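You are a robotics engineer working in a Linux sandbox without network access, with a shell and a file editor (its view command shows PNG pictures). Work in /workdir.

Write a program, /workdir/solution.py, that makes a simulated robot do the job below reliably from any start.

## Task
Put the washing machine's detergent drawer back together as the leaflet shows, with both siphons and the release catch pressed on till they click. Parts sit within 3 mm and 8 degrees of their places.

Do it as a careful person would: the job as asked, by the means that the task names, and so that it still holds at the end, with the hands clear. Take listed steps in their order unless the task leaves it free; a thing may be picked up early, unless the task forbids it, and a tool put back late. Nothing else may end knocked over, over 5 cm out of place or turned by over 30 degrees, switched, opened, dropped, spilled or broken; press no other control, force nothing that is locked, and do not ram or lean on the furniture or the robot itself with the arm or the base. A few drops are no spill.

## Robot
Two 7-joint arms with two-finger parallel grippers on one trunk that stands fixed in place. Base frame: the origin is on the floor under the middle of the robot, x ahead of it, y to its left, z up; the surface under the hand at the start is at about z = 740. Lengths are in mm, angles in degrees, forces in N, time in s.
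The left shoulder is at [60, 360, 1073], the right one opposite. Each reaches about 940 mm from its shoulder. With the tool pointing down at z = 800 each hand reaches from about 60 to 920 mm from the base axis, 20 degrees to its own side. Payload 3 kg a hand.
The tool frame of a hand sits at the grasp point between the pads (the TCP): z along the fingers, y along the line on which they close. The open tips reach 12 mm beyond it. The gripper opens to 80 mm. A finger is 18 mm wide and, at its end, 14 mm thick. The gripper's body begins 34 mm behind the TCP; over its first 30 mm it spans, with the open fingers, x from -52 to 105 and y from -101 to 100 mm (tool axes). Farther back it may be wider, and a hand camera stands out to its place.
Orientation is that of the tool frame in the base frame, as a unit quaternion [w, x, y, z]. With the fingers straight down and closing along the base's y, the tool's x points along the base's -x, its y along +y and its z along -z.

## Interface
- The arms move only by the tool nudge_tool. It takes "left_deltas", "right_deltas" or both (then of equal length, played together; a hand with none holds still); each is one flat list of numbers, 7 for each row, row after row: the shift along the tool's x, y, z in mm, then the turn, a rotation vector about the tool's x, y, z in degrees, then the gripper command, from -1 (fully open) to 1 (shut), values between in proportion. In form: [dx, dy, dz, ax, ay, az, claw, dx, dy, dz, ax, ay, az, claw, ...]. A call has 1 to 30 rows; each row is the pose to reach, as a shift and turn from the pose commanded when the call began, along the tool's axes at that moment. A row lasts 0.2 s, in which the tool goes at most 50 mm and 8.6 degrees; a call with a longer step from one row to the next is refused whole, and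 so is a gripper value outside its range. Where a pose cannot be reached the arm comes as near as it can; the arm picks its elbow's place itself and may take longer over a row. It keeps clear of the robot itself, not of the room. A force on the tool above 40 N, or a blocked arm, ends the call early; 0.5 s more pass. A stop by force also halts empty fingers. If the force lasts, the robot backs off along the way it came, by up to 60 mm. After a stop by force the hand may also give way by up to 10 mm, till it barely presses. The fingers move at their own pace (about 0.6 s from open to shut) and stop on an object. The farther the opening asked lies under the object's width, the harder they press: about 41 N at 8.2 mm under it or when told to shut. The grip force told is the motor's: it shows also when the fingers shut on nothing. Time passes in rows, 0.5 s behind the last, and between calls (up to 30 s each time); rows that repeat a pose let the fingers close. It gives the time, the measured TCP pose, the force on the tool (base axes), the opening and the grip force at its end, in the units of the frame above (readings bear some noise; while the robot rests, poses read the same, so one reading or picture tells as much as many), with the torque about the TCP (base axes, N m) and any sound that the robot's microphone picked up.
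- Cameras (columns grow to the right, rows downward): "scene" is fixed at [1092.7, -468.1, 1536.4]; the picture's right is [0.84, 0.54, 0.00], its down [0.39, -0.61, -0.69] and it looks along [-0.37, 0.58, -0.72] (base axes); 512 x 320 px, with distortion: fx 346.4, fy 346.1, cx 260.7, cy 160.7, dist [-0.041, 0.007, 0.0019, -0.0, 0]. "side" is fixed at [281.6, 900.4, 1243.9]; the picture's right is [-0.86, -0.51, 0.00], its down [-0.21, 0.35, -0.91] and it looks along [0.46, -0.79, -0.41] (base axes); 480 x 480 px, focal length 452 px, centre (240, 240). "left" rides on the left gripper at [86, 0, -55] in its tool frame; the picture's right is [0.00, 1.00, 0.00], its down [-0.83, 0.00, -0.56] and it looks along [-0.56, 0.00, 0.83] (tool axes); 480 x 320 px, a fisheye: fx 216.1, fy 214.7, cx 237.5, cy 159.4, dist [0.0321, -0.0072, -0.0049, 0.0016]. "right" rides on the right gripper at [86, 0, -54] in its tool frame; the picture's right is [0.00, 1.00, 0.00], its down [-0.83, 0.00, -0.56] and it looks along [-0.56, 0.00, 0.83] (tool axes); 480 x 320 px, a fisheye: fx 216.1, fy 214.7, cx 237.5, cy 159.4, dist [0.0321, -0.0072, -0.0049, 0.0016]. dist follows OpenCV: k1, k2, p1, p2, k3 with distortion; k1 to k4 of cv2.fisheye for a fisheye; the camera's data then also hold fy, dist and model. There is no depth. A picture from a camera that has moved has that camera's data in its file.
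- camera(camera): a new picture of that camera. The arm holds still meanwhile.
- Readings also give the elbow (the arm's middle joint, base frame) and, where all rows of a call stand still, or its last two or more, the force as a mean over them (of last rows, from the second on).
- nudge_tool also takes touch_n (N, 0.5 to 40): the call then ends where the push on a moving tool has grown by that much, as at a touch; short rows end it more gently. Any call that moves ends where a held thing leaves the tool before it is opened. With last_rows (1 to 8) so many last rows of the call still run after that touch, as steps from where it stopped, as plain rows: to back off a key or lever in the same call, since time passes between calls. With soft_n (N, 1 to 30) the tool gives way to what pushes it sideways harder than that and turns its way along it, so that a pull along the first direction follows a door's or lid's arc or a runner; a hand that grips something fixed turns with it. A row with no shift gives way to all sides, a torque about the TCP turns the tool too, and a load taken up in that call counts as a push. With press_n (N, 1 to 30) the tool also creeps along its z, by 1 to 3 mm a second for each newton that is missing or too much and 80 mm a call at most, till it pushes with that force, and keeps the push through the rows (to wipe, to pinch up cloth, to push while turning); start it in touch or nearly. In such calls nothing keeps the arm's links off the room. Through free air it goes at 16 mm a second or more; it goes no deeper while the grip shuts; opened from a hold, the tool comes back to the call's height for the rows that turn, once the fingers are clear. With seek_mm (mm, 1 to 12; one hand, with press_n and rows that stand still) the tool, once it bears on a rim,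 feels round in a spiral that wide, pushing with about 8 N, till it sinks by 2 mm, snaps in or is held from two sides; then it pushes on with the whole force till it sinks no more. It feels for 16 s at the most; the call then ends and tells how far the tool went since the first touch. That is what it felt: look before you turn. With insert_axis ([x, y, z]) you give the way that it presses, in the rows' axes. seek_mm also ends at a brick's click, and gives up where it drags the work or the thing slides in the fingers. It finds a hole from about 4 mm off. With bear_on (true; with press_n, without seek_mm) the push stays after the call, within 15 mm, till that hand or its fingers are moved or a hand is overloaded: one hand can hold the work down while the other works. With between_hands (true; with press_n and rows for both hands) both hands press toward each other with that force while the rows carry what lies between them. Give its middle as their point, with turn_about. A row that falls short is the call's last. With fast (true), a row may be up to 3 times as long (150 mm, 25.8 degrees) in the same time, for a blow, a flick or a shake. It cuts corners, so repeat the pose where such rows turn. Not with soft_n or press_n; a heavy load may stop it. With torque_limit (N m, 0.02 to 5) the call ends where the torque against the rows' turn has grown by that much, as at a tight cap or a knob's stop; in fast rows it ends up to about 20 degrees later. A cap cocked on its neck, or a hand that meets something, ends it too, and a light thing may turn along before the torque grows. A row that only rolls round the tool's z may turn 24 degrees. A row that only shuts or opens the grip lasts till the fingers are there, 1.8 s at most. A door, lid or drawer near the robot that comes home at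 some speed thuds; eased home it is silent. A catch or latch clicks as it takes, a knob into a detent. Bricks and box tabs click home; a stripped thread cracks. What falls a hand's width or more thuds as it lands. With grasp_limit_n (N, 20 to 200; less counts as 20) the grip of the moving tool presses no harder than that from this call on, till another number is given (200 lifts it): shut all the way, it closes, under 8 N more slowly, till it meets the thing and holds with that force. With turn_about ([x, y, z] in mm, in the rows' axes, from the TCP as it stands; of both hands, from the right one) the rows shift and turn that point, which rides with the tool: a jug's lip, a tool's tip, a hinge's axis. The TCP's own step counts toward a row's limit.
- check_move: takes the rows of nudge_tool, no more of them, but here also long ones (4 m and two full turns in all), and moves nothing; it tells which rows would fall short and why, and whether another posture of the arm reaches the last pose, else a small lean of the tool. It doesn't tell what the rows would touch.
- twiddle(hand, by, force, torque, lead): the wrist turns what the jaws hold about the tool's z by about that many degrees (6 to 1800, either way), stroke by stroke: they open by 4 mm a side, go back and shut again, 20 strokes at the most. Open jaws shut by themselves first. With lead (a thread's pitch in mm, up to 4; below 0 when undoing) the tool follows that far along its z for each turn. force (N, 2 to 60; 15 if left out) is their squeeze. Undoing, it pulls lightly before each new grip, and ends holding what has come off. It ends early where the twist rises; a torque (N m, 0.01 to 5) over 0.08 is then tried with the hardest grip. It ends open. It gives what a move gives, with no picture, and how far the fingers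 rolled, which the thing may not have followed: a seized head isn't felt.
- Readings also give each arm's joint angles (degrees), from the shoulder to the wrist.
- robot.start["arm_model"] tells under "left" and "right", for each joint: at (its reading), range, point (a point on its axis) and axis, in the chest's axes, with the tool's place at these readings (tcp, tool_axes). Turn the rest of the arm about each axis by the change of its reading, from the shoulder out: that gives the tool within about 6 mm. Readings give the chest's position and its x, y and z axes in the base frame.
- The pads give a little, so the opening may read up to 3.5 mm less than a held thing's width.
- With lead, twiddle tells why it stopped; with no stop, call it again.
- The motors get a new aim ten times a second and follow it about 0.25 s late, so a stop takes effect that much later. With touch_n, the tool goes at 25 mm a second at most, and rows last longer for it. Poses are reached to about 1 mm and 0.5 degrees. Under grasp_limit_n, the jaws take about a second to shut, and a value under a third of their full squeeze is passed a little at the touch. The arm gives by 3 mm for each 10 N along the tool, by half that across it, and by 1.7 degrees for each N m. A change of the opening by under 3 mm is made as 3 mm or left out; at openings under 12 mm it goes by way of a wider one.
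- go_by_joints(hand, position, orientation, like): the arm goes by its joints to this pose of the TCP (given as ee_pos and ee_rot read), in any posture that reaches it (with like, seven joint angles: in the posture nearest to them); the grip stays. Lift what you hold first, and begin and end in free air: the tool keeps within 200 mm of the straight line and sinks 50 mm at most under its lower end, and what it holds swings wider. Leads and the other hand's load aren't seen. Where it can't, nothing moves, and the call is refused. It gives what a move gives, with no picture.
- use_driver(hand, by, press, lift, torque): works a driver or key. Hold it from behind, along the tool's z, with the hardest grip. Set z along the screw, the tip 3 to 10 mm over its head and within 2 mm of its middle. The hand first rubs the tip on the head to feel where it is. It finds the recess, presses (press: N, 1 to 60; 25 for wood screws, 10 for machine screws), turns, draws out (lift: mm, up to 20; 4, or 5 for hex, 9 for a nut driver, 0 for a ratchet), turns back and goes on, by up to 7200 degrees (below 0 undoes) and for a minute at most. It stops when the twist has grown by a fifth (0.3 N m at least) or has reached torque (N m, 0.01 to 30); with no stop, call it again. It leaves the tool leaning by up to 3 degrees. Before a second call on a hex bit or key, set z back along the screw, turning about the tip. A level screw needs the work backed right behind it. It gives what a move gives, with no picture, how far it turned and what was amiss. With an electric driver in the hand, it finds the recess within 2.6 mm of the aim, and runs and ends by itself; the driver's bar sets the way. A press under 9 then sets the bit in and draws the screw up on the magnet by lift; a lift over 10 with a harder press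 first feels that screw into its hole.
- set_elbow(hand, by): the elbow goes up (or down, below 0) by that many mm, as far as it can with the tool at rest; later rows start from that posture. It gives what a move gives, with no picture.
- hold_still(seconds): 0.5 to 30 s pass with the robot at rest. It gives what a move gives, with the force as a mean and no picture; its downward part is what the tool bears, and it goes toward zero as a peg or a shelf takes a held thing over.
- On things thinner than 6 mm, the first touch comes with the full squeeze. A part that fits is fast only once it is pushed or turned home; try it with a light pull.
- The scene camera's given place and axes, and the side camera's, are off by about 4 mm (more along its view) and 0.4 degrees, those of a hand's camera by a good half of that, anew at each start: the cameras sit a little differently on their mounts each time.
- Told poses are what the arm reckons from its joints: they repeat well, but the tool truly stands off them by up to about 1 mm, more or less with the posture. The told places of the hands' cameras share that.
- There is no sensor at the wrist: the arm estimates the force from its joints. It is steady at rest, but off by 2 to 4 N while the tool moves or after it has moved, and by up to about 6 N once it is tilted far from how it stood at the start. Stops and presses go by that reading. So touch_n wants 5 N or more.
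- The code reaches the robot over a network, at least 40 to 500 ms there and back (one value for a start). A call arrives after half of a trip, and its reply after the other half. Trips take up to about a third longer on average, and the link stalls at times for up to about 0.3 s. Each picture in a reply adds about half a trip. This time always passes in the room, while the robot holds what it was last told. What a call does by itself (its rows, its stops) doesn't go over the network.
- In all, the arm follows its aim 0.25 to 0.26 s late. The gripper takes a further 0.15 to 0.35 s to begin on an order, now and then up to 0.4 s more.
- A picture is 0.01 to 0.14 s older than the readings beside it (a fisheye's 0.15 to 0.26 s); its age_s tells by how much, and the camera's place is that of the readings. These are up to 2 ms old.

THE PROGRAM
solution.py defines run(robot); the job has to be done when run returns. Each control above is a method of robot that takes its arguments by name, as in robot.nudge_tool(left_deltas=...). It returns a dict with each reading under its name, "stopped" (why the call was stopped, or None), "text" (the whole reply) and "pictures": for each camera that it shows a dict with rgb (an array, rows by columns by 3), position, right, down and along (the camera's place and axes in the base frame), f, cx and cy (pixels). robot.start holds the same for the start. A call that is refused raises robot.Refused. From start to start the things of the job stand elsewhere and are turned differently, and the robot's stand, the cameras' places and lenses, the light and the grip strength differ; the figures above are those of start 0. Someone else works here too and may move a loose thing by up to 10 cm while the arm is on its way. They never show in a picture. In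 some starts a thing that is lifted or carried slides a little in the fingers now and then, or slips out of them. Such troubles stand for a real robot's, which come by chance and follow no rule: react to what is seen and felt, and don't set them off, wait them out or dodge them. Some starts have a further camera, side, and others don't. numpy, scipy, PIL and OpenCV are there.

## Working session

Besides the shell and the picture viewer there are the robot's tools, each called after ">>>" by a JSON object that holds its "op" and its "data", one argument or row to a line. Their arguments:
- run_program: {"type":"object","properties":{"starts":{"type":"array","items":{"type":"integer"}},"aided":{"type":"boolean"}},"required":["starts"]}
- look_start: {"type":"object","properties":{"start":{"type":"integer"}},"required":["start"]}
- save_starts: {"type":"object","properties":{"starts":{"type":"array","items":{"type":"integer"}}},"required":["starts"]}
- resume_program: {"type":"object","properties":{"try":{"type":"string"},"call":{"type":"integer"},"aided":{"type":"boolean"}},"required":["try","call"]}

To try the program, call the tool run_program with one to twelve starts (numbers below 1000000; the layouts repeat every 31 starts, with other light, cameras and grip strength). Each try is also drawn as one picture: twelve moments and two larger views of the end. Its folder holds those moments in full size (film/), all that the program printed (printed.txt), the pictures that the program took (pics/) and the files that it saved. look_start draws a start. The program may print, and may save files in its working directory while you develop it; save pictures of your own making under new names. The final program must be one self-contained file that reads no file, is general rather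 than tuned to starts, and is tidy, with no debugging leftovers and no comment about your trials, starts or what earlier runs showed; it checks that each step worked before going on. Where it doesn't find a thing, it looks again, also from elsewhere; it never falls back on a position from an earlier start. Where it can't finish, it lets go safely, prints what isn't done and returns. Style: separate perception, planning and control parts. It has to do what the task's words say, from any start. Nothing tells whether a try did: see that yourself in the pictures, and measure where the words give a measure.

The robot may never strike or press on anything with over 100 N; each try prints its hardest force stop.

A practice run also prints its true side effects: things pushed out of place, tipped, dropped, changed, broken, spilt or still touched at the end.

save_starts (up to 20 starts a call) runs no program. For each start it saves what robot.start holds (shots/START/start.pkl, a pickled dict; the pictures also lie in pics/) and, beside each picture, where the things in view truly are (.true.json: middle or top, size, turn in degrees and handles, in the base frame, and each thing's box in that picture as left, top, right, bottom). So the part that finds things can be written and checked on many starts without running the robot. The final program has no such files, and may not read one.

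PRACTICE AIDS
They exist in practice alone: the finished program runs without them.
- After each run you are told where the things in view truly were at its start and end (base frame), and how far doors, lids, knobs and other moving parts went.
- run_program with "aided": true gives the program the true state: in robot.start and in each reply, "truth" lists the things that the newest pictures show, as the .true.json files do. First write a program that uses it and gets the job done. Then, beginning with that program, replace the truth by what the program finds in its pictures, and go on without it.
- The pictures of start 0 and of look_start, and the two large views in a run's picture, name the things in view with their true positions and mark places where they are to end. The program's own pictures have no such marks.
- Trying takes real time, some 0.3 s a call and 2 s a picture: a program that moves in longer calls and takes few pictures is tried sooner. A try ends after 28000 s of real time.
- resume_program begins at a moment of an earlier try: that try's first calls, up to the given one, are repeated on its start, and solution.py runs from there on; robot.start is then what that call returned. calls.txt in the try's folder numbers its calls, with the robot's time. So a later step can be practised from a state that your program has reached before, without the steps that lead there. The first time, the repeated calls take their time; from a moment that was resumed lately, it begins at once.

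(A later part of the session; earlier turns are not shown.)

```bash
cd /workdir && ls -la . src dev runs runs/008_start30 && cat runs/008_start30/log.txt | cut -c1-400 | head -150
```

```text
.:
total 76
drwxr-xr-x  9 agent agent  4096 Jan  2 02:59 .
drwxr-xr-x 22 root  root   4096 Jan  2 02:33 ..
drwxr-xr-x  2 agent agent  4096 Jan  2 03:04 dev
drwxr-xr-x  2 agent agent  4096 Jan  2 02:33 pics
drwxr-xr-x  9 agent agent  4096 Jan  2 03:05 runs
-rw-r--r--  1 agent agent   428 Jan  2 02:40 sheet.py
drwxr-xr-x 33 agent agent  4096 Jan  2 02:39 shots
-rw-r--r--  1 agent agent 31397 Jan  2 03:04 solution.py
drwxr-xr-x  2 agent agent  4096 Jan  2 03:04 src
drwxr-xr-x  3 agent agent  4096 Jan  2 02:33 start0
drwxr-xr-x  2 agent agent  4096 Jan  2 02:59 tmp
-rw-r--r--  1 agent agent   270 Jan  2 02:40 up.py

dev:
total 52
drwxr-xr-x 2 agent agent 4096 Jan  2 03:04 .
drwxr-xr-x 9 agent agent 4096 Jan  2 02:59 ..
-rw-r--r-- 1 agent agent 3075 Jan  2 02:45 base.py
-rw-r--r-- 1 agent agent 1869 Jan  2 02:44 cam.py
-rw-r--r-- 1 agent agent 1998 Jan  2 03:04 dbg.py
-rw-r--r-- 1 agent agent 1528 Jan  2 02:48 e1.py
-rw-r--r-- 1 agent agent 2391 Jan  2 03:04 e2.py
-rw-r--r-- 1 agent agent 3396 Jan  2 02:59 lib.py
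-rw-r--r-- 1 agent agent 2251 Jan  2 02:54 show.py
-rw-r--r-- 1 agent agent  528 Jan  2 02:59 t1.py
-rw-r--r-- 1 agent agent 1739 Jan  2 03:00 t2.py
-rw-r--r-- 1 agent agent  591 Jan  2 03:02 t3.py
-rw-r--r-- 1 agent agent  199 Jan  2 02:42 truth.py

runs:
total 36
drwxr-xr-x 9 agent agent 4096 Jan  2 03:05 .
drwxr-xr-x 9 agent agent 4096 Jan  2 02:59 ..
drwxr-xr-x 3 agent agent 4096 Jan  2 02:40 003_start1
drwxr-xr-x 4 agent agent 4096 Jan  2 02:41 004_start0
drwxr-xr-x 4 agent agent 4096 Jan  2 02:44 005_start7
drwxr-xr-x 4 agent agent 4096 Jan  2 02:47 006_start5
drwxr-xr-x 4 agent agent 4096 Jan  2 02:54 007_start10
drwxr-xr-x 4 agent agent 4096 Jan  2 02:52 007_start30
drwxr-xr-x 4 agent agent 4096 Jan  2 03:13 008_start30

runs/008_start30:
total 21420
drwxr-xr-x 4 agent agent    4096 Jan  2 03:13 .
drwxr-xr-x 9 agent agent    4096 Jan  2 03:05 ..
-rw-r--r-- 1 agent agent    4168 Jan  1  1970 calls.txt
drwxr-xr-x 2 agent agent    4096 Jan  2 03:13 film
-rw-r--r-- 1 agent agent 1772686 Jan  1  1970 film.png
-rw-r--r-- 1 agent agent   19065 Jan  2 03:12 log.txt
drwxr-xr-x 2 agent agent    4096 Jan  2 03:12 pics
-rw-r--r-- 1 agent agent       0 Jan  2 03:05 printed.txt
-rw-r--r-- 1 agent agent  463701 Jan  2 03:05 snap_000_.pkl
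-rw-r--r-- 1 agent agent  463701 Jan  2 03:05 snap_001_.pkl
-rw-r--r-- 1 agent agent  463800 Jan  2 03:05 snap_002_.pkl
-rw-r--r-- 1 agent agent  463701 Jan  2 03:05 snap_003_.pkl
-rw-r--r-- 1 agent agent  463831 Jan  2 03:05 snap_004_.pkl
-rw-r--r-- 1 agent agent  463831 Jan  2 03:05 snap_005_.pkl
-rw-r--r-- 1 agent agent  463831 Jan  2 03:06 snap_006_.pkl
-rw-r--r-- 1 agent agent  463831 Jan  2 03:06 snap_007_.pkl
-rw-r--r-- 1 agent agent  463831 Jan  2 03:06 snap_008_.pkl
-rw-r--r-- 1 agent agent  463831 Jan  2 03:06 snap_009_.pkl
-rw-r--r-- 1 agent agent  463701 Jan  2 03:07 snap_010_.pkl
-rw-r--r-- 1 agent agent  463701 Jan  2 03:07 snap_011_.pkl
-rw-r--r-- 1 agent agent  463800 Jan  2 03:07 snap_012_.pkl
-rw-r--r-- 1 agent agent  463701 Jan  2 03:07 snap_013_.pkl
-rw-r--r-- 1 agent agent  463831 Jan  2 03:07 snap_014_.pkl
-rw-r--r-- 1 agent agent  463831 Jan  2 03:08 snap_015_.pkl
-rw-r--r-- 1 agent agent  463831 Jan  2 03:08 snap_016_.pkl
-rw-r--r-- 1 agent agent  463831 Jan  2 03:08 snap_017_.pkl
-rw-r--r-- 1 agent agent  463831 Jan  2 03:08 snap_018_.pkl
-rw-r--r-- 1 agent agent  463831 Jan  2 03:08 snap_019_.pkl
-rw-r--r-- 1 agent agent  463959 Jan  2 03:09 snap_020_.pkl
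-rw-r--r-- 1 agent agent  463959 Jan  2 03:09 snap_021_.pkl
-rw-r--r-- 1 agent agent  464058 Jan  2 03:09 snap_022_.pkl
-rw-r--r-- 1 agent agent  463959 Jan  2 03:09 snap_023_.pkl
-rw-r--r-- 1 agent agent  463828 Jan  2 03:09 snap_024_.pkl
-rw-r--r-- 1 agent agent  463828 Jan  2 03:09 snap_025_.pkl
-rw-r--r-- 1 agent agent  463828 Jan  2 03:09 snap_026_.pkl
-rw-r--r-- 1 agent agent  463828 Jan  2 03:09 snap_027_.pkl
-rw-r--r-- 1 agent agent  463828 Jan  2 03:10 snap_028_.pkl
-rw-r--r-- 1 agent agent  463828 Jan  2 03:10 snap_029_.pkl
-rw-r--r-- 1 agent agent  463959 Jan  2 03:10 snap_030_.pkl
-rw-r--r-- 1 agent agent  463959 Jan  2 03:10 snap_031_.pkl
-rw-r--r-- 1 agent agent  464058 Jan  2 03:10 snap_032_.pkl
-rw-r--r-- 1 agent agent  463959 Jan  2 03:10 snap_033_.pkl
-rw-r--r-- 1 agent agent  463828 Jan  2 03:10 snap_034_.pkl
-rw-r--r-- 1 agent agent  463828 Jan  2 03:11 snap_035_.pkl
-rw-r--r-- 1 agent agent  463828 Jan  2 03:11 snap_036_.pkl
-rw-r--r-- 1 agent agent  463828 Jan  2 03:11 snap_037_.pkl
-rw-r--r-- 1 agent agent  463828 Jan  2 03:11 snap_038_.pkl
-rw-r--r-- 1 agent agent  463828 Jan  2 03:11 snap_039_.pkl
-rw-r--r-- 1 agent agent  464055 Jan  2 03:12 snap_040_.pkl
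-rw-r--r-- 1 agent agent  463828 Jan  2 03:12 snap_041_.pkl
-rw-r--r-- 1 agent agent  463828 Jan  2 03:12 snap_042_.pkl
-rw-r--r-- 1 agent agent   31397 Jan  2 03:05 solution.py

src:
total 44
drwxr-xr-x 2 agent agent 4096 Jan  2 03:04 .
drwxr-xr-x 9 agent agent 4096 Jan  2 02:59 ..
-rw-r--r-- 1 agent agent 9573 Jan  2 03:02 00_geometry.py
-rw-r--r-- 1 agent agent 2599 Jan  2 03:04 10_things.py
-rw-r--r-- 1 agent agent 6638 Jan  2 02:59 20_perception.py
-rw-r--r-- 1 agent agent 4402 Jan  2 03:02 30_kinematics.py
-rw-r--r-- 1 agent agent 3796 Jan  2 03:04 50_rig.py
  [1] t=1.5 nudge r n=4  [562.1, -233.2, 999.8] F [0.8, 0.3, -0.5] o 80.0 q [9, 0, 5, 130, 0, 50, 14]
  [2] t=4.0 nudge r n=9  [449.7, -480.3, 1049.8] F [1.3, 1.9, -0.4] o 80.0 q [-5, -24, -12, 146, -6, 57, -13]
  [3] t=5.8 nudge l n=3  [497.9, 220.0, 1041.7] F [-0.2, 0.0, 0.1] o 52.0 q [10, -13, 8, 138, 2, 55, 16]
  [4] t=7.2 nudge l n=3  [497.9, 220.0, 1041.7] F [-0.3, -0.1, 0.1] o 52.0 q [10, -13, 8, 138, 2, 55, 16]
  [5] t=9.7 nudge l n=9  [524.5, 419.3, 900.4] F [0.2, -1.2, 0.9] o 52.0 q [-1, 3, -6, 143, 1, 33, -8]
  [6] t=12.9 nudge l n=12  [525.9, 418.6, 899.5] F [0.1, 1.1, 0.2] o 52.0 q [-4, 4, -3, 143, 0, 33, -78]
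  [7] t=14.7 nudge l n=5  [524.2, 419.5, 813.3] F [-1.1, 0.2, 0.7] o 52.0 q [-5, 17, -2, 143, 2, 20, -79]
  [8] snap 0 left
  [9] t=17.3 nudge l n=7  [524.3, 418.6, 762.8] F [-1.3, -0.2, 1.5] o 52.0 q [-6, 25, 0, 141, 2, 14, -80]
  [10] snap 1 left
  [11] t=20.0 nudge l n=3  [524.4, 418.6, 762.9] F [-1.3, -0.3, 1.5] o 30.1 q [-6, 25, 0, 141, 2, 14, -80]
  [12] snap 2 left
  [13] t=22.1 nudge l n=5  [525.0, 419.4, 793.2] F [0.3, 0.1, -1.1] o 30.1 q [-6, 20, -2, 142, 1, 18, -79]
  [14] snap 3 left
  [15] t=24.4 nudge l n=6  [525.4, 419.2, 950.6] F [-0.1, -0.5, 0.5] o 30.1 q [-5, -3, -2, 142, 0, 41, -78]
  [16] t=27.6 nudge l n=12  [560.4, 59.3, 1078.5] F [0.9, 0.2, -0.7] o 30.1 q [12, 6, 20, 110, -3, 64, 33]
  [17] t=29.0 nudge l n=3  [559.8, 60.7, 1100.2] F [-0.2, -0.3, 0.4] o 30.1 q [12, 5, 20, 108, -2, 67, 32]
  [18] t=33.4 nudge r n=17  [560.1, -54.2, 1078.1] F [0.6, 1.7, -3.4] o 80.0 q [55, 6, -41, 127, 90, 71, -129]
  [19] snap 4 right
  [20] t=36.3 nudge l n=9  [560.7, 59.8, 1100.1] F [0.0, -1.4, 0.3] o 30.1 q [14, 5, 18, 108, -2, 67, 77]
  [21] t=37.7 nudge r n=3  [560.0, -54.2, 1078.0] F [2.0, 0.6, -3.4] o 80.0 q [55, 6, -41, 127, 91, 71, -129]
  [22] snap 5 right
  [23] t=43.2 nudge l n=9  [559.9, 59.9, 1099.8] F [1.0, 0.0, 0.2] o 30.1 q [105, 44, -94, 105, 44, 81, 92]
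  [24] t=44.5 nudge r n=3  [560.2, -54.3, 1078.0] F [1.3, 0.8, -2.7] o 80.0 q [55, 6, -41, 127, 90, 71, -129]
  [25] snap 6 right
  [26] t=49.0 nudge l n=16  [559.4, 59.7, 1100.8] F [0.2, -0.1, 1.7] o 30.1 q [124, 6, -104, 123, 60, 57, -13]
  [27] t=50.4 nudge r n=3  [560.2, -54.3, 1078.1] F [1.8, 1.3, -3.1] o 80.0 q [55, 6, -41, 127, 90, 71, -129]
  [28] snap 7 right
  [29] t=53.1 nudge l n=8  [560.2, 59.7, 1099.8] F [-0.8, 1.0, 0.6] o 30.1 q [121, 6, -101, 122, 60, 58, 32]
  [30] t=54.5 nudge r n=3  [560.4, -54.6, 1078.0] F [1.5, 1.1, -2.8] o 80.0 q [55, 6, -41, 127, 90, 71, -129]
  [31] snap 8 right
  [32] t=57.4 nudge l n=9  [559.8, 59.7, 1099.7] F [0.0, 0.2, 1.2] o 30.1 q [118, 7, -99, 122, 61, 59, 76]
  [33] t=58.8 nudge r n=3  [559.8, -53.7, 1077.7] F [1.8, 0.9, -3.4] o 80.0 q [55, 6, -40, 127, 91, 71, -129]
  [34] snap 9 right
  [35] t=63.3 nudge r n=17  [449.6, -479.9, 1049.6] F [-0.3, 0.6, -0.5] o 80.0 q [-4, -24, -13, 146, -6, 58, -13]
  [36] t=64.7 nudge l n=3  [560.2, 60.2, 1099.7] F [0.5, -0.4, 1.7] o 30.1 q [118, 7, -99, 122, 61, 59, 76]
  [37] t=68.7 nudge l n=16  [524.3, 419.3, 951.2] F [0.5, -0.4, -0.7] o 30.1 q [107, 7, -114, 142, 10, 42, -14]
  [38] t=71.8 nudge l n=12  [525.0, 419.2, 949.8] F [2.1, 0.2, 0.1] o 30.1 q [114, 6, -121, 142, 8, 41, -84]
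  [39] t=74.0 nudge l n=7  [524.5, 419.3, 777.8] F [-0.6, 0.1, 1.8] o 30.1 q [129, -30, -144, 138, -48, 24, -44]
  [40] t=77.4 nudge l n=13 {'touch_n': 6} [525.5, 419.4, 762.6] F [0.0, -1.0, 5.0] o 30.1 q [128, -34, -143, 137, -53, 24, -41]
  [41] t=78.6 hold_ l n=0 {'seconds': 0.5} [525.5, 419.4, 762.6] F [0.1, -0.8, 5.4] o 30.1 q [128, -34, -143, 137, -53, 24, -41]
  [42] t=80.8 nudge l n=3  [525.5, 419.4, 762.7] F [0.5, -0.8, 0.8] o 52.2 q [128, -34, -143, 137, -53, 25, -41]
  [43] t=82.8 nudge l n=6  [525.3, 418.6, 897.4] F [0.5, 0.0, 0.6] o 52.2 q [101, -13, -110, 142, -21, 35, -64]
  [44] t=84.1 set_e l n=0 {'by': 200} [525.3, 418.9, 897.3] F [-0.1, -0.3, 1.1] o 52.2 q [114, -8, -123, 143, -11, 34, -70] left hand out of reach, approached as far as the arm can: row 1
  [45] t=85.4 hold_ l n=0 {'seconds': 0.5} [525.3, 419.1, 897.2] F [0.0, -0.3, 1.1] o 52.2 q [114, -8, -123, 143, -11, 34, -70]
  [46] t=87.0 nudge r n=4  [449.8, -479.8, 1000.0] F [-0.8, 1.2, -0.1] o 80.0 q [-4, -19, -13, 150, -6, 49, -13]
  [47] t=88.5 nudge r n=4  [450.0, -479.8, 1049.8] F [1.4, 1.2, -1.6] o 80.0 q [-4, -23, -12, 146, -6, 58, -12]
  [48] t=90.3 nudge l n=3  [525.6, 419.3, 897.3] F [0.1, -0.2, 0.8] o 36.1 q [114, -8, -123, 143, -11, 34, -70]
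  [49] t=91.7 nudge l n=3  [525.4, 419.0, 899.7] F [0.0, 0.1, 0.1] o 36.1 q [114, -7, -122, 143, -10, 34, -71]
  [50] t=94.8 nudge l n=12  [690.9, 363.5, 900.1] F [-0.9, 0.1, 0.2] o 36.1 q [139, -36, -135, 107, -32, 51, 20]
  [51] t=98.4 nudge l n=14  [692.6, 363.9, 900.5] F [0.2, -0.4, 0.4] o 36.1 q [129, -45, -121, 106, -46, 57, -57]
  [52] t=100.0 nudge l n=4  [690.7, 363.4, 851.0] F [-0.8, -1.0, 1.0] o 36.1 q [131, -49, -125, 106, -50, 54, -55]
  [53] snap 10 left
  [54] t=102.5 nudge l n=7  [691.5, 363.3, 802.9] F [-0.2, 1.0, 0.6] o 36.1 q [134, -53, -130, 104, -54, 50, -54]
  [55] snap 11 left
  [56] t=104.6 nudge l n=3  [691.6, 363.4, 802.6] F [0.8, 1.3, 0.5] o 17.7 q [134, -53, -130, 104, -54, 50, -54]
  [57] snap 12 left
  [58] t=106.8 nudge l n=5  [691.9, 363.0, 832.2] F [0.6, -0.7, -1.5] o 17.7 q [132, -51, -127, 105, -52, 52, -55]
  [59] snap 13 left
  [60] t=108.9 nudge l n=5  [691.1, 363.7, 949.2] F [0.2, -0.3, -0.2] o 17.7 q [126, -41, -117, 105, -42, 61, -60]
  [61] t=112.6 nudge l n=14  [560.3, 60.3, 1080.9] F [-0.9, -0.3, -0.3] o 17.7 q [146, -15, -110, 110, -15, 66, 41]
  [62] t=114.0 nudge l n=3  [560.2, 60.1, 1099.8] F [-0.8, 0.0, 0.4] o 17.7 q [143, -15, -107, 108, -15, 68, 42]
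  [63] t=118.1 nudge r n=17  [559.0, -54.0, 1078.3] F [0.3, 1.3, -2.7] o 80.0 q [57, 6, -42, 127, 91, 71, -130]
  [64] snap 14 right
  [65] t=121.1 nudge l n=9  [559.5, 59.6, 1100.9] F [-0.3, -1.3, -1.8] o 17.7 q [146, -13, -110, 108, -13, 68, 85]
  [66] t=122.5 nudge r n=3  [560.5, -54.4, 1078.2] F [-0.4, 1.4, -2.1] o 80.0 q [57, 6, -42, 127, 91, 72, -129]
  [67] snap 15 right
  [68] t=125.0 nudge l n=8  [559.4, 61.8, 1100.3] F [-0.7, -0.3, -0.1] o 17.5 q [163, -7, -130, 108, -5, 67, 118] left hand out of reach, approached as far as the arm can: row 7 (row 7: joint 1, 7 at its end (1 is at the shoulder); short by 2.0 mm and 6.0 degrees)
  [69] t=126.4 nudge r n=3  [560.4, -54.1, 1078.4] F [2.0, 1.3, -3.0] o 80.0 q [57, 6, -42, 127, 90, 71, -129]
  [70] snap 16 right
  [71] t=130.5 nudge l n=15  [559.8, 60.0, 1100.0] F [-0.8, 0.2, -1.5] o 17.5 q [139, 3, -118, 123, 57, 55, -12]
  [72] t=131.9 nudge r n=3  [559.6, -54.1, 1077.8] F [0.3, 1.2, -3.0] o 80.0 q [57, 6, -42, 127, 90, 72, -129]
  [73] snap 17 right
  [74] t=134.6 nudge l n=8  [559.9, 60.3, 1100.3] F [0.7, 1.0, 1.3] o 17.5 q [134, 3, -114, 123, 57, 56, 33]
  [75] t=136.0 nudge r n=3  [559.4, -54.1, 1077.7] F [0.7, 1.4, -3.6] o 80.0 q [57, 6, -42, 127, 91, 71, -130]
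  [76] snap 18 right
  [77] t=138.9 nudge l n=9  [560.3, 60.5, 1099.9] F [-1.1, 0.3, 0.4] o 17.5 q [136, 3, -115, 123, 58, 55, 77]
  [78] t=140.3 nudge r n=3  [560.7, -54.5, 1078.1] F [-0.4, 0.7, -3.2] o 80.0 q [57, 6, -42, 127, 91, 72, -129]
  [79] snap 19 right
  [80] t=144.9 nudge r n=17  [449.9, -480.1, 1051.5] F [-0.5, 1.3, -1.5] o 80.0 q [-4, -24, -12, 146, -6, 58, -12]
  [81] t=146.2 nudge l n=3  [560.3, 59.9, 1100.2] F [-1.4, 0.8, 0.5] o 17.5 q [136, 3, -115, 123, 57, 55, 78]
  [82] t=150.2 nudge l n=16  [690.9, 362.9, 949.3] F [-0.5, -2.1, 1.7] o 17.5 q [136, -31, -131, 106, -28, 55, 18]
  [83] t=153.8 nudge l n=14  [691.7, 363.8, 949.3] F [-1.2, 0.2, 0.6] o 17.5 q [126, -40, -118, 105, -41, 61, -60]
  [84] t=155.8 nudge l n=6  [691.5, 362.6, 817.7] F [-0.7, 0.1, 0.3] o 17.5 q [134, -51, -129, 105, -51, 50, -55]
  [85] t=158.3 nudge l n=13 {'touch_n': 6} [692.1, 362.9, 808.9] F [-0.6, 0.7, 3.3] o 17.5 q [134, -52, -130, 105, -52, 50, -54] stopped in row 9 (left hand): the force on the tool changed by as much as was asked; the commanded pose now lies on the row's line, as far along as the tool got
  [86] t=159.6 hold_ l n=0 {'seconds': 0.5} [692.1, 362.9, 808.9] F [0.3, 0.2, 0.6] o 17.5 q [135, -52, -130, 104, -52, 50, -54]
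  [87] t=161.4 nudge l n=3  [692.1, 362.9, 809.0] F [0.4, 0.1, 0.5] o 36.3 q [135, -52, -130, 104, -52, 50, -54]
  [88] t=163.1 nudge l n=5  [691.3, 363.1, 899.6] F [-0.3, -1.1, 0.1] o 36.3 q [129, -44, -122, 106, -45, 57, -58]
  [89] t=164.9 set_e l n=0 {'by': 200} [691.5, 362.9, 899.8] F [-1.1, 0.0, 0.5] o 36.3 q [159, -28, -157, 108, -14, 46, -76] left hand out of reach, approached as far as the arm can: row 1
  [90] t=166.1 hold_ l n=0 {'seconds': 0.5} [691.5, 363.0, 899.6] F [-0.5, 0.2, 0.3] o 36.3 q [158, -28, -157, 108, -15, 46, -76]
  [91] t=167.9 nudge l n=5  [691.6, 363.8, 1000.0] F [0.2, -0.4, 0.1] o 36.3 q [140, -25, -135, 104, -20, 60, -73]
  [92] t=171.5 nudge l n=14  [449.5, 479.8, 1048.7] F [1.0, -1.6, 0.3] o 36.3 q [122, 30, -141, 145, 21, 60, -34]
  [93] t=173.2 nudge r n=3  [449.5, -479.9, 1051.7] F [-0.7, 0.4, -0.7] o 46.0 q [-4, -24, -12, 146, -6, 58, -12]
  [94] t=174.6 nudge r n=3  [449.5, -479.9, 1051.7] F [-0.6, 0.3, -0.6] o 46.0 q [-4, -24, -12, 146, -6, 58, -12]
  [95] t=177.8 nudge r n=12  [708.8, -230.6, 900.0] F [-0.5, -0.4, -0.8] o 46.0 q [11, 31, 0, 101, 0, 48, 11]
  [96] t=181.9 nudge r n=17  [709.4, -231.3, 900.0] F [0.2, 1.3, -0.7] o 46.0 q [-5, 32, 19, 100, -13, 49, -87]
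  [97] t=183.7 nudge r n=5  [708.6, -230.9, 812.4] F [-0.8, 1.3, -1.0] o 46.0 q [-4, 41, 16, 100, -16, 40, -86]
  [98] snap 20 right
  [99] t=186.2 nudge r n=7  [710.9, -230.1, 767.3] F [-1.6, 0.5, 9.2] o 46.0 q [-2, 46, 15, 99, -18, 36, -84]
  [100] snap 21 right
  [101] t=188.6 nudge r n=3  [711.4, -230.1, 767.0] F [-0.8, 0.7, 9.6] o 0.0 q [-2, 46, 15, 99, -18, 35, -84]
  [102] snap 22 right
  [103] t=190.7 nudge r n=5  [707.5, -232.1, 786.2] F [-0.5, 1.2, -2.4] o 0.0 q [-3, 44, 16, 99, -17, 41, -86]
  [104] snap 23 right
  [105] t=193.3 nudge r n=7  [707.0, -231.7, 950.8] F [-0.8, 1.1, -1.7] o 0.0 q [-7, 28, 20, 98, -11, 56, -89]
  [106] t=197.4 nudge r n=17  [559.8, -60.4, 1079.6] F [1.2, -0.8, -1.0] o 0.0 q [13, 6, 18, 110, -2, 64, 32]
  [107] t=198.8 nudge r n=3  [560.1, -59.9, 1100.3] F [0.9, 1.3, -2.3] o 0.0 q [13, 5, 18, 108, -2, 67, 32]
  [108] t=203.0 nudge l n=17  [561.3, 54.9, 1079.3] F [-0.9, 0.7, 0.8] o 36.3 q [139, -8, -121, 127, 84, 62, -128]
  [109] snap 24 left
  [110] t=205.9 nudge r n=9  [559.9, -59.7, 1100.2] F [-0.4, 1.3, -0.9] o 0.0 q [15, 5, 16, 108, -2, 67, 77]
  [111] t=207.3 nudge l n=3  [560.1, 54.0, 1077.1] F [-0.9, 1.4, 1.6] o 36.3 q [139, -9, -121, 127, 84, 62, -129]
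  [112] snap 25 left
  [113] t=212.6 nudge r n=8  [559.8, -60.1, 1099.9] F [0.1, 1.4, -0.3] o 0.0 q [105, 44, -94, 105, 44, 82, 92]
  [114] t=214.0 nudge l n=3  [560.2, 54.0, 1078.3] F [-0.2, 1.1, 1.0] o 36.3 q [138, -8, -121, 127, 84, 62, -129]
  [115] snap 26 left
  [116] t=218.3 nudge r n=16  [560.2, -59.7, 1100.1] F [-0.3, 0.8, -2.9] o 0.0 q [122, 5, -103, 122, 60, 57, -13]
  [117] t=219.7 nudge l n=3  [559.9, 54.3, 1078.3] F [0.1, -0.5, 0.6] o 36.3 q [138, -8, -120, 127, 84, 62, -129]
  [118] snap 27 left
  [119] t=222.4 nudge r n=8  [560.1, -59.9, 1099.7] F [0.0, 1.2, -1.8] o 0.0 q [119, 7, -100, 122, 61, 59, 31]
  [120] t=223.8 nudge l n=3  [560.1, 54.4, 1077.0] F [-0.9, 1.0, 1.5] o 36.3 q [138, -9, -120, 127, 83, 62, -128]
  [121] snap 28 left
  [122] t=226.8 nudge r n=9  [559.9, -60.0, 1100.1] F [-0.2, 1.3, -2.0] o 0.0 q [115, 10, -97, 122, 64, 62, 75]
  [123] t=228.1 nudge l n=3  [559.7, 54.1, 1078.6] F [-1.2, 0.5, 0.6] o 36.3 q [138, -8, -120, 128, 84, 62, -129]
  [124] snap 29 left
  [125] t=232.7 nudge l n=17  [451.6, 480.4, 1050.4] F [0.8, -0.9, 0.4] o 36.3 q [104, 40, -126, 144, 34, 67, -45]
  [126] t=234.0 nudge r n=3  [560.1, -60.0, 1100.1] F [-0.1, 1.5, -2.1] o 0.0 q [115, 10, -97, 122, 64, 62, 75]
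  [127] t=238.0 nudge r n=16  [708.5, -231.9, 949.9] F [-0.3, 1.5, -0.5] o 0.0 q [59, 44, -60, 97, 42, 64, -13]
  [128] t=242.2 nudge r n=17  [708.5, -230.8, 950.0] F [-0.2, 1.3, -1.4] o 0.0 q [47, 34, -42, 99, 26, 57, -112]
  [129] t=244.3 nudge r n=7  [708.9, -232.1, 777.3] F [0.5, 0.5, -0.3] o 0.0 q [40, 51, -33, 97, 37, 44, -118]
  [130] t=247.0 nudge r n=13 {'touch_n': 6} [710.3, -230.9, 768.4] F [1.5, 1.8, 0.3] o 0.0 q [40, 52, -32, 97, 38, 42, -118] stopped in row 10 (right hand): the force on the tool changed by as much as was asked; the commanded pose now lies on the row's line, as far along as the tool got
  [131] t=248.3 hold_ r n=0 {'seconds': 0.5} [709.4, -231.6, 768.4] F [1.6, 1.3, 0.8] o 0.0 q [40, 51, -32, 97, 38, 42, -118]
  [132] t=250.2 nudge r n=3  [709.0, -230.7, 768.5] F [0.3, -0.2, 0.4] o 46.0 q [40, 51, -32, 97, 38, 42, -118]
  [133] t=252.2 nudge r n=6  [709.6, -231.0, 899.9] F [0.6, 1.2, -1.9] o 46.0 q [45, 38, -39, 100, 29, 52, -113]
  [134] t=253.7 set_e r n=0 {'by': 200} [709.7, -231.3, 899.6] F [-0.1, 0.2, -1.1] o 46.0 q [30, 33, -21, 101, 15, 49, -105] right hand out of reach, approached as far as the arm can: row 1
  [135] t=254.9 hold_ r n=0 {'seconds': 0.5} [709.8, -230.9, 899.6] F [-0.2, 0.3, -1.2] o 46.0 q [30, 33, -22, 101, 15, 49, -105]
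  [136] t=256.5 nudge l n=4  [451.3, 480.4, 999.7] F [-0.3, 1.2, 1.2] o 36.3 q [101, 36, -120, 148, 37, 58, -46]
  [137] t=258.0 nudge l n=4  [449.7, 479.9, 1050.1] F [0.1, 0.1, -2.4] o 36.3 q [104, 40, -126, 144, 35, 67, -45]
  [138] t=259.6 nudge r n=3  [709.7, -230.8, 899.7] F [0.3, 0.0, -1.5] o 32.2 q [30, 33, -22, 101, 15, 49, -105]
  [139] t=261.0 nudge r n=3  [709.7, -230.8, 899.6] F [0.2, 0.0, -1.5] o 32.2 q [30, 33, -22, 101, 15, 49, -105]
  [140] t=265.1 nudge r n=17  [812.5, -159.1, 900.1] F [0.6, 0.1, -0.9] o 32.2 q [33, 60, -33, 57, 30, 70, 4]
  [141] t=267.1 nudge r n=6  [811.7, -159.2, 900.5] F [0.4, 0.7, -1.0] o 32.2 q [35, 60, -36, 59, 33, 70, 27]
  [142] t=268.7 nudge r n=4  [811.9, -158.6, 851.8] F [-0.4, 1.1, -0.4] o 32.2 q [34, 64, -34, 58, 33, 66, 26]
  [143] snap 30 right
  [144] t=271.2 nudge r n=7  [812.4, -159.6, 801.8] F [0.1, 0.9, -1.1] o 32.2 q [33, 69, -34, 56, 36, 64, 26]
  [145] snap 31 right
  [146] t=273.4 nudge r n=3  [812.4, -159.5, 801.9] F [0.1, 0.8, -1.1] o 11.3 q [33, 69, -34, 56, 36, 64, 26]
  [147] snap 32 right
  [148] t=275.5 nudge r n=5  [811.5, -159.0, 831.3] F [0.1, 1.0, -1.5] o 11.3 q [34, 66, -34, 57, 35, 66, 26]
  [149] snap 33 right
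  [150] t=277.6 nudge r n=5  [810.5, -159.3, 950.9] F [0.8, 0.3, -1.5] o 11.3 q [34, 57, -36, 56, 31, 75, 28]
```

```bash
cd /workdir && cat src/00_geometry.py src/10_things.py
```

```text
"""Puts a washing machine's detergent drawer together, in the order of its leaflet.

Lengths are in mm, angles in degrees and forces in N; a pose is a 4 x 4 matrix.
The file has five parts: geometry, the things of the job, perception, planning and control.
"""
import heapq
import itertools
from dataclasses import dataclass

import cv2
import numpy as np
from scipy.spatial.transform import Rotation

cv2.setNumThreads(1)

# ======================================================================================
# Geometry
# ======================================================================================

X, Y, Z = np.eye(3)


def unit(v):
    v = np.asarray(v, float)
    return v / (np.linalg.norm(v, axis=-1, keepdims=True) + 1e-12)


def frame(rotation=np.eye(3), position=(0, 0, 0)):
    pose = np.eye(4)
    pose[:3, :3], pose[:3, 3] = rotation, position
    return pose


def shift(*offset):
    return frame(position=np.ravel(offset))


def turn(axis, angle=1.0):
    return frame(cv2.Rodrigues(np.radians(angle) * np.asarray(axis, float))[0])


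def twist(delta):
    """The pose for a shift and a rotation vector."""
    return shift(delta[:3]) @ turn(delta[3:])


def untwist(pose):
    return np.r_[pose[:3, 3], Rotation.from_matrix(pose[:3, :3]).as_rotvec(degrees=True)]


def inverse(pose):
    return frame(pose[:3, :3].T, -pose[:3, :3].T @ pose[:3, 3])


def apply(pose, points):
    return np.asarray(points, float) @ pose[:3, :3].T + pose[:3, 3]


def apart(a, b):
    """The distance and the angle between two poses."""
    delta = untwist(inverse(a) @ b)
    return np.linalg.norm(delta[:3]), np.linalg.norm(delta[3:])


def heading(vector):
    return np.degrees(np.arctan2(vector[1], vector[0]))


def wrap(angle):
    return (angle + 180) % 360 - 180


class Shape:
    """A rigid union of boxes (x0, x1, y0, y1, z0, z1, fillet) and upright cylinders
    (x, y, radius, z0, z1, bore at the bottom, bore at the top, fillet at the top)."""

    def __init__(self, boxes=(), cylinders=(), marks=(), spacing=None):
        self.boxes = np.array([(*b, 0)[:7] for b in boxes], float).reshape(-1, 7)
        self.cylinders = np.array([(*c, 0, 0, 0)[:8] for c in cylinders], float).reshape(-1, 8)
        x, y, r, z0, z1 = self.cylinders.T[:5]
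        self.low = np.vstack([self.boxes[:, 0:6:2], np.c_[x - r, y - r, z0]])
        self.high = np.vstack([self.boxes[:, 1:6:2], np.c_[x + r, y + r, z1]])
        self.middle = (self.low.min(0) + self.high.max(0)) / 2
        self.size = self.high.max(0) - self.low.min(0)
        self.hulls = [np.array(list(itertools.product(*zip(b[0:6:2], b[1:6:2])))) for b in self.boxes]
        self.hulls += [np.vstack([(x, y, z) + r * circle(16) for z in (z0, z1)])
                       for x, y, r, z0, z1 in self.cylinders[:, :5]]
        self.corners = np.vstack(self.hulls)
        if spacing:
            self._sample_edges(spacing, marks)

    def _sample_edges(self, spacing, marks):
        """Points on the convex edges: centre of the fillet, tangent, both faces' normals, fillet, owner."""
        rows = []

        def add(points, tangent, first, second, fillet, owner):
            points = np.atleast_2d(points)
            vectors = [np.broadcast_to(v, points.shape) for v in (tangent, first, second)]
            rows.append(np.c_[points, *vectors, np.tile([fillet, owner], (len(points), 1))])

        def spread(start, end):
            count = max(1, round((end - start) / spacing))
            return start + (end - start) * (np.arange(count)[:, None] + 0.5) / count

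        axes = np.eye(3)
        for owner, box in enumerate(self.boxes):
            low, high = box[0:6:2] + box[6], box[1:6:2] - box[6]
            for i, s, t in itertools.product(range(3), (-1, 1), (-1, 1)):
                j, k = (i + 1) % 3, (i + 2) % 3
                foot = axes[j] * (high if s > 0 else low)[j] + axes[k] * (high if t > 0 else low)[k]
                add(foot + axes[i] * spread(low[i], high[i]), axes[i], s * axes[j], t * axes[k], box[6], owner)
        for owner, (x, y, r, z0, z1, below, above, fillet) in enumerate(self.cylinders, len(self.boxes)):
            rims = (r, z0, 1, -Z, 0), (r - fillet, z1 - fillet, 1, Z, fillet), (below, z0, -1, -Z, 0), (above, z1, -1, Z, 0)
            for radius, z, outward, face, rounding in rims:
                if radius:
                    out = circle(max(12, round(2 * np.pi * radius / spacing)))
                    add((x, y, z) + radius * out, np.cross(Z, out), face, outward * out, rounding, owner)
            for sign in (-1, 1):
                add((x, y, 0) + Z * spread(z0, z1 - fillet), sign * Z, 0, 0, r, owner)
        edges = np.vstack(rows)
        first, second = edges[:, 6:9], edges[:, 9:12]
        corner = edges[:, :3] + edges[:, 12:13] * (first + second)
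        covered = sum(self._contains(corner + k * (first - second), edges[:, 13]) for k in (-0.3, 0.3))
        rows = [edges[(covered == 0) | ~first.any(1)]]
        for start, end, normal in marks:
            way = np.subtract(end, start)
            add(start + unit(way) * spread(0, np.linalg.norm(way)), unit(way), normal, normal, 0, -1)
        self.edges = np.vstack(rows)

    def _contains(self, points, owners):
        inside = ((points[:, None] > self.low) & (points[:, None] < self.high)).all(2)
        radial = np.linalg.norm(points[:, None, :2] - self.cylinders[:, :2], axis=2)
        inside[:, len(self.boxes):] &= radial < self.cylinders[:, 2]
        return (inside & (owners[:, None] != np.arange(inside.shape[1]))).any(1)

    def hides(self, points, eye, margin, owners=None):
        """Which points the shape, grown by margin, hides from the eye."""
        way = (eye - points + 1e-9)[:, None]
        a, b = (self.low - margin - points[:, None]) / way, (self.high + margin - points[:, None]) / way
        enter, leave = np.minimum(a, b).max(2), np.maximum(a, b).min(2)
        n = len(self.boxes)
        offset, flat = points[:, None, :2] - self.cylinders[:, :2], way[..., :2]
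        speed = (flat ** 2).sum(2)
        nearest = -(offset * flat).sum(2) / speed
        half = nearest ** 2 - ((offset ** 2).sum(2) - (self.cylinders[:, 2] + margin) ** 2) / speed
        half = np.sqrt(np.maximum(half, 0))
        enter[:, n:], leave[:, n:] = np.maximum(enter[:, n:], nearest - half), np.minimum(leave[:, n:], nearest + half)
        hit = (enter < leave) & (leave > 0) & (leave < 1)
        if owners is not None:
            hit &= owners[:, None] != np.arange(hit.shape[1])
        return hit.any(1)

    def outline(self, eye):
        """The edge points seen from the eye, with their tangents, the directions across them
        (outward at a contour), whether they lie on a contour, and their rows in self.edges."""
        core, tangent, first, second = np.split(self.edges[:, :12], 4, axis=1)
        sight = unit(eye - core)
        facing = np.c_[(first * sight).sum(1), (second * sight).sum(1)] > 0
        across = np.cross(tangent, sight)
        seen = (facing.any(1) | ~first.any(1)) & (np.linalg.norm(across, axis=1) > 0.3)
        across = unit(across) * np.where((across * (first + second)).sum(1, keepdims=True) < 0, -1, 1)
        contour = ~facing.all(1)
        points = core + self.edges[:, 12:13] * np.where(contour[:, None], across, unit(first + second))
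        index = np.flatnonzero(seen)
        index = index[~self.hides(points[index], eye, -0.2, self.edges[index, 13])]
        return points[index], tangent[index], across[index], contour[index], index

    def blocks(self, poses):
        """The bounding boxes of the primitives at one or many poses."""
        return Blocks.at(poses, (self.low + self.high) / 2, (self.high - self.low) / 2)


@dataclass
class Blocks:
    """Oriented boxes: centres (..., n, 3), axes (..., n, 3, 3) and half sizes (n, 3)."""
    centres: np.ndarray
    axes: np.ndarray
    halves: np.ndarray

    @staticmethod
    def at(poses, centres, halves):
        rotations = np.repeat(poses[..., None, :3, :3], len(centres), axis=-3)
        return Blocks(np.einsum("...nij,nj->...ni", rotations, centres) + poses[..., None, :3, 3], rotations, halves)

    @staticmethod
    def join(many):
        return Blocks(np.concatenate([b.centres for b in many], -2), np.concatenate([b.axes for b in many], -3),
                      np.concatenate([b.halves for b in many]))

    def lowest(self):
        return self.centres[..., 2] - (np.abs(self.axes[..., 2, :]) * self.halves).sum(-1)

    def gaps(self, fixed, most=40.0):
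        """For each box of each of many placings, a lower bound of its distance to the fixed boxes."""
        offsets = fixed.centres - self.centres[:, :, None]
        reach = np.linalg.norm(self.halves, axis=1)[:, None] + np.linalg.norm(fixed.halves, axis=1) + most
        p, i, j = np.nonzero((offsets ** 2).sum(-1) < reach ** 2)
        a, b = self.axes[p, i].transpose(0, 2, 1), fixed.axes[j].transpose(0, 2, 1)
        crossed = np.cross(a[:, :, None], b[:, None]).reshape(-1, 9, 3)
        directions = unit(np.concatenate([a, b, crossed], 1))
        gap = np.abs(directions @ offsets[p, i, j][:, :, None])[..., 0]
        for axes, halves in ((self.axes[p, i], self.halves[i]), (fixed.axes[j], fixed.halves[j])):
            gap -= (np.abs(directions @ axes) * halves[:, None]).sum(2)
        result = np.full(self.centres.shape[:2], most)
        np.minimum.at(result, (p, i), gap.max(1))
        return result


def circle(count):
    angles = np.arange(count) * 2 * np.pi / count
    return np.c_[np.cos(angles), np.sin(angles), np.zeros(count)]


# ======================================================================================
# The things of the job
# ======================================================================================

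HANDS = ("left", "right")
WIDEST = 80.0
DOWN = turn(Y, 180)


def mirrored(x0, x1, y0, y1, *rest):
    """A box and its mirror image across y = 0."""
    return [(x0, x1, y0, y1, *rest), (x0, x1, -y1, -y0, *rest)]


def guide(x, y):
    """The four ribs that guide a plate across the channel with its middle at y."""
    return [(x + dx - 2, x + dx + 2, y + dy - 2.5, y + dy + 2.5, 3, 38) for dx in (-4.75, 4.75) for dy in (-20.5, 20.5)]


SHELL = Shape(
    [(-120, 120, -75, 75, 0, 3), (-120, -117, -75, 75, 3, 40), *mirrored(-117, 120, 72, 75, 3, 40),
     *mirrored(-117, 120, 23, 26, 3, 40), (-28.5, -25.5, -23, 23, 3, 40), (61.5, 64.5, -23, 23, 3, 40),
     (-44.5, -41.5, 26, 72, 3, 40), (117, 120, -72, 72, 3, 10), *guide(0, -49), *guide(88, 49),
     (87, 105, -4, 4, 3, 40), (-126, -120, -30, 30, 0, 40), (-132, -126, -38, 38, 0, 40)],
    [(-70, 0, 5, 3, 28), (15, 0, 5, 3, 28), (-70, 0, 15, 3, 3.3), (15, 0, 15, 3, 3.3)], spacing=4)
SIPHON = Shape(cylinders=[(0, 0, 9.5, 0, 29, 5.5, 0, 2)], spacing=1.5)
COVER = Shape([(-89.5, 87.5, -26, 26, 6.5, 9), *mirrored(-86, 86, 20, 22, 0, 6)],
              [(x, 0, 16, 9, 20, 0, 12) for x in (-42.5, 42.5)], spacing=3)
CATCH = Shape([(-19, 19, -13, 13, 14, 22, 2), (-13, 13, -8, 8, 0, 14)], spacing=1.5)
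PLATE = Shape([(-2, 2, -22.5, 22.5, 0, 43), (-6, 6, -16, 16, 43, 57, 1.5)], spacing=2)
BASKET = Shape([(-34.5, 34.5, -22, 22, 0, 2), *mirrored(-34.5, 34.5, 19.5, 22, 2, 34),
                (-34.5, -32, -19.5, 19.5, 2, 34), (32, 34.5, -19.5, 19.5, 2, 34), (-1.5, 1.5, -19.5, 19.5, 2, 39),
                (-6, 6, -16, 16, 39, 55, 1.5)], spacing=2)
PANEL = Shape([(-16, 0, -85, 85, 0, 66, 3), (0, 13, -45, 45, 40, 44), *mirrored(0, 13, 39, 45, 0, 40),
               *mirrored(8, 13, 32, 39, 0, 40)], spacing=3)
BLOCK = Shape([(-60, 60, -30, 30, 0, 6), *[(x - 4, x + 4, -30, 30, 6, 20) for x in (-42, -28, 28, 42)]], spacing=3)


def gripper(opening):
    """The hand in its tool frame. The first two boxes are the finger tips."""
    o = opening / 2
    return Shape([*mirrored(-9, 9, o, o + 14, -5, 12), *mirrored(-10, 10, o + 8, o + 20, -14, -5),
                  *mirrored(-11, 11, o + 11, o + 26, -34, -14), (-21, 21, -103, 103, -100, -34),
                  (-52, -21, -17, 17, -84, -43), (73, 106, -15, 15, -83, -47), (21, 73, -5, 5, -97, -65),
                  (-68, 46, -78, 46, -155, -100), (-48, 48, -48, 48, -250, -155)])
```

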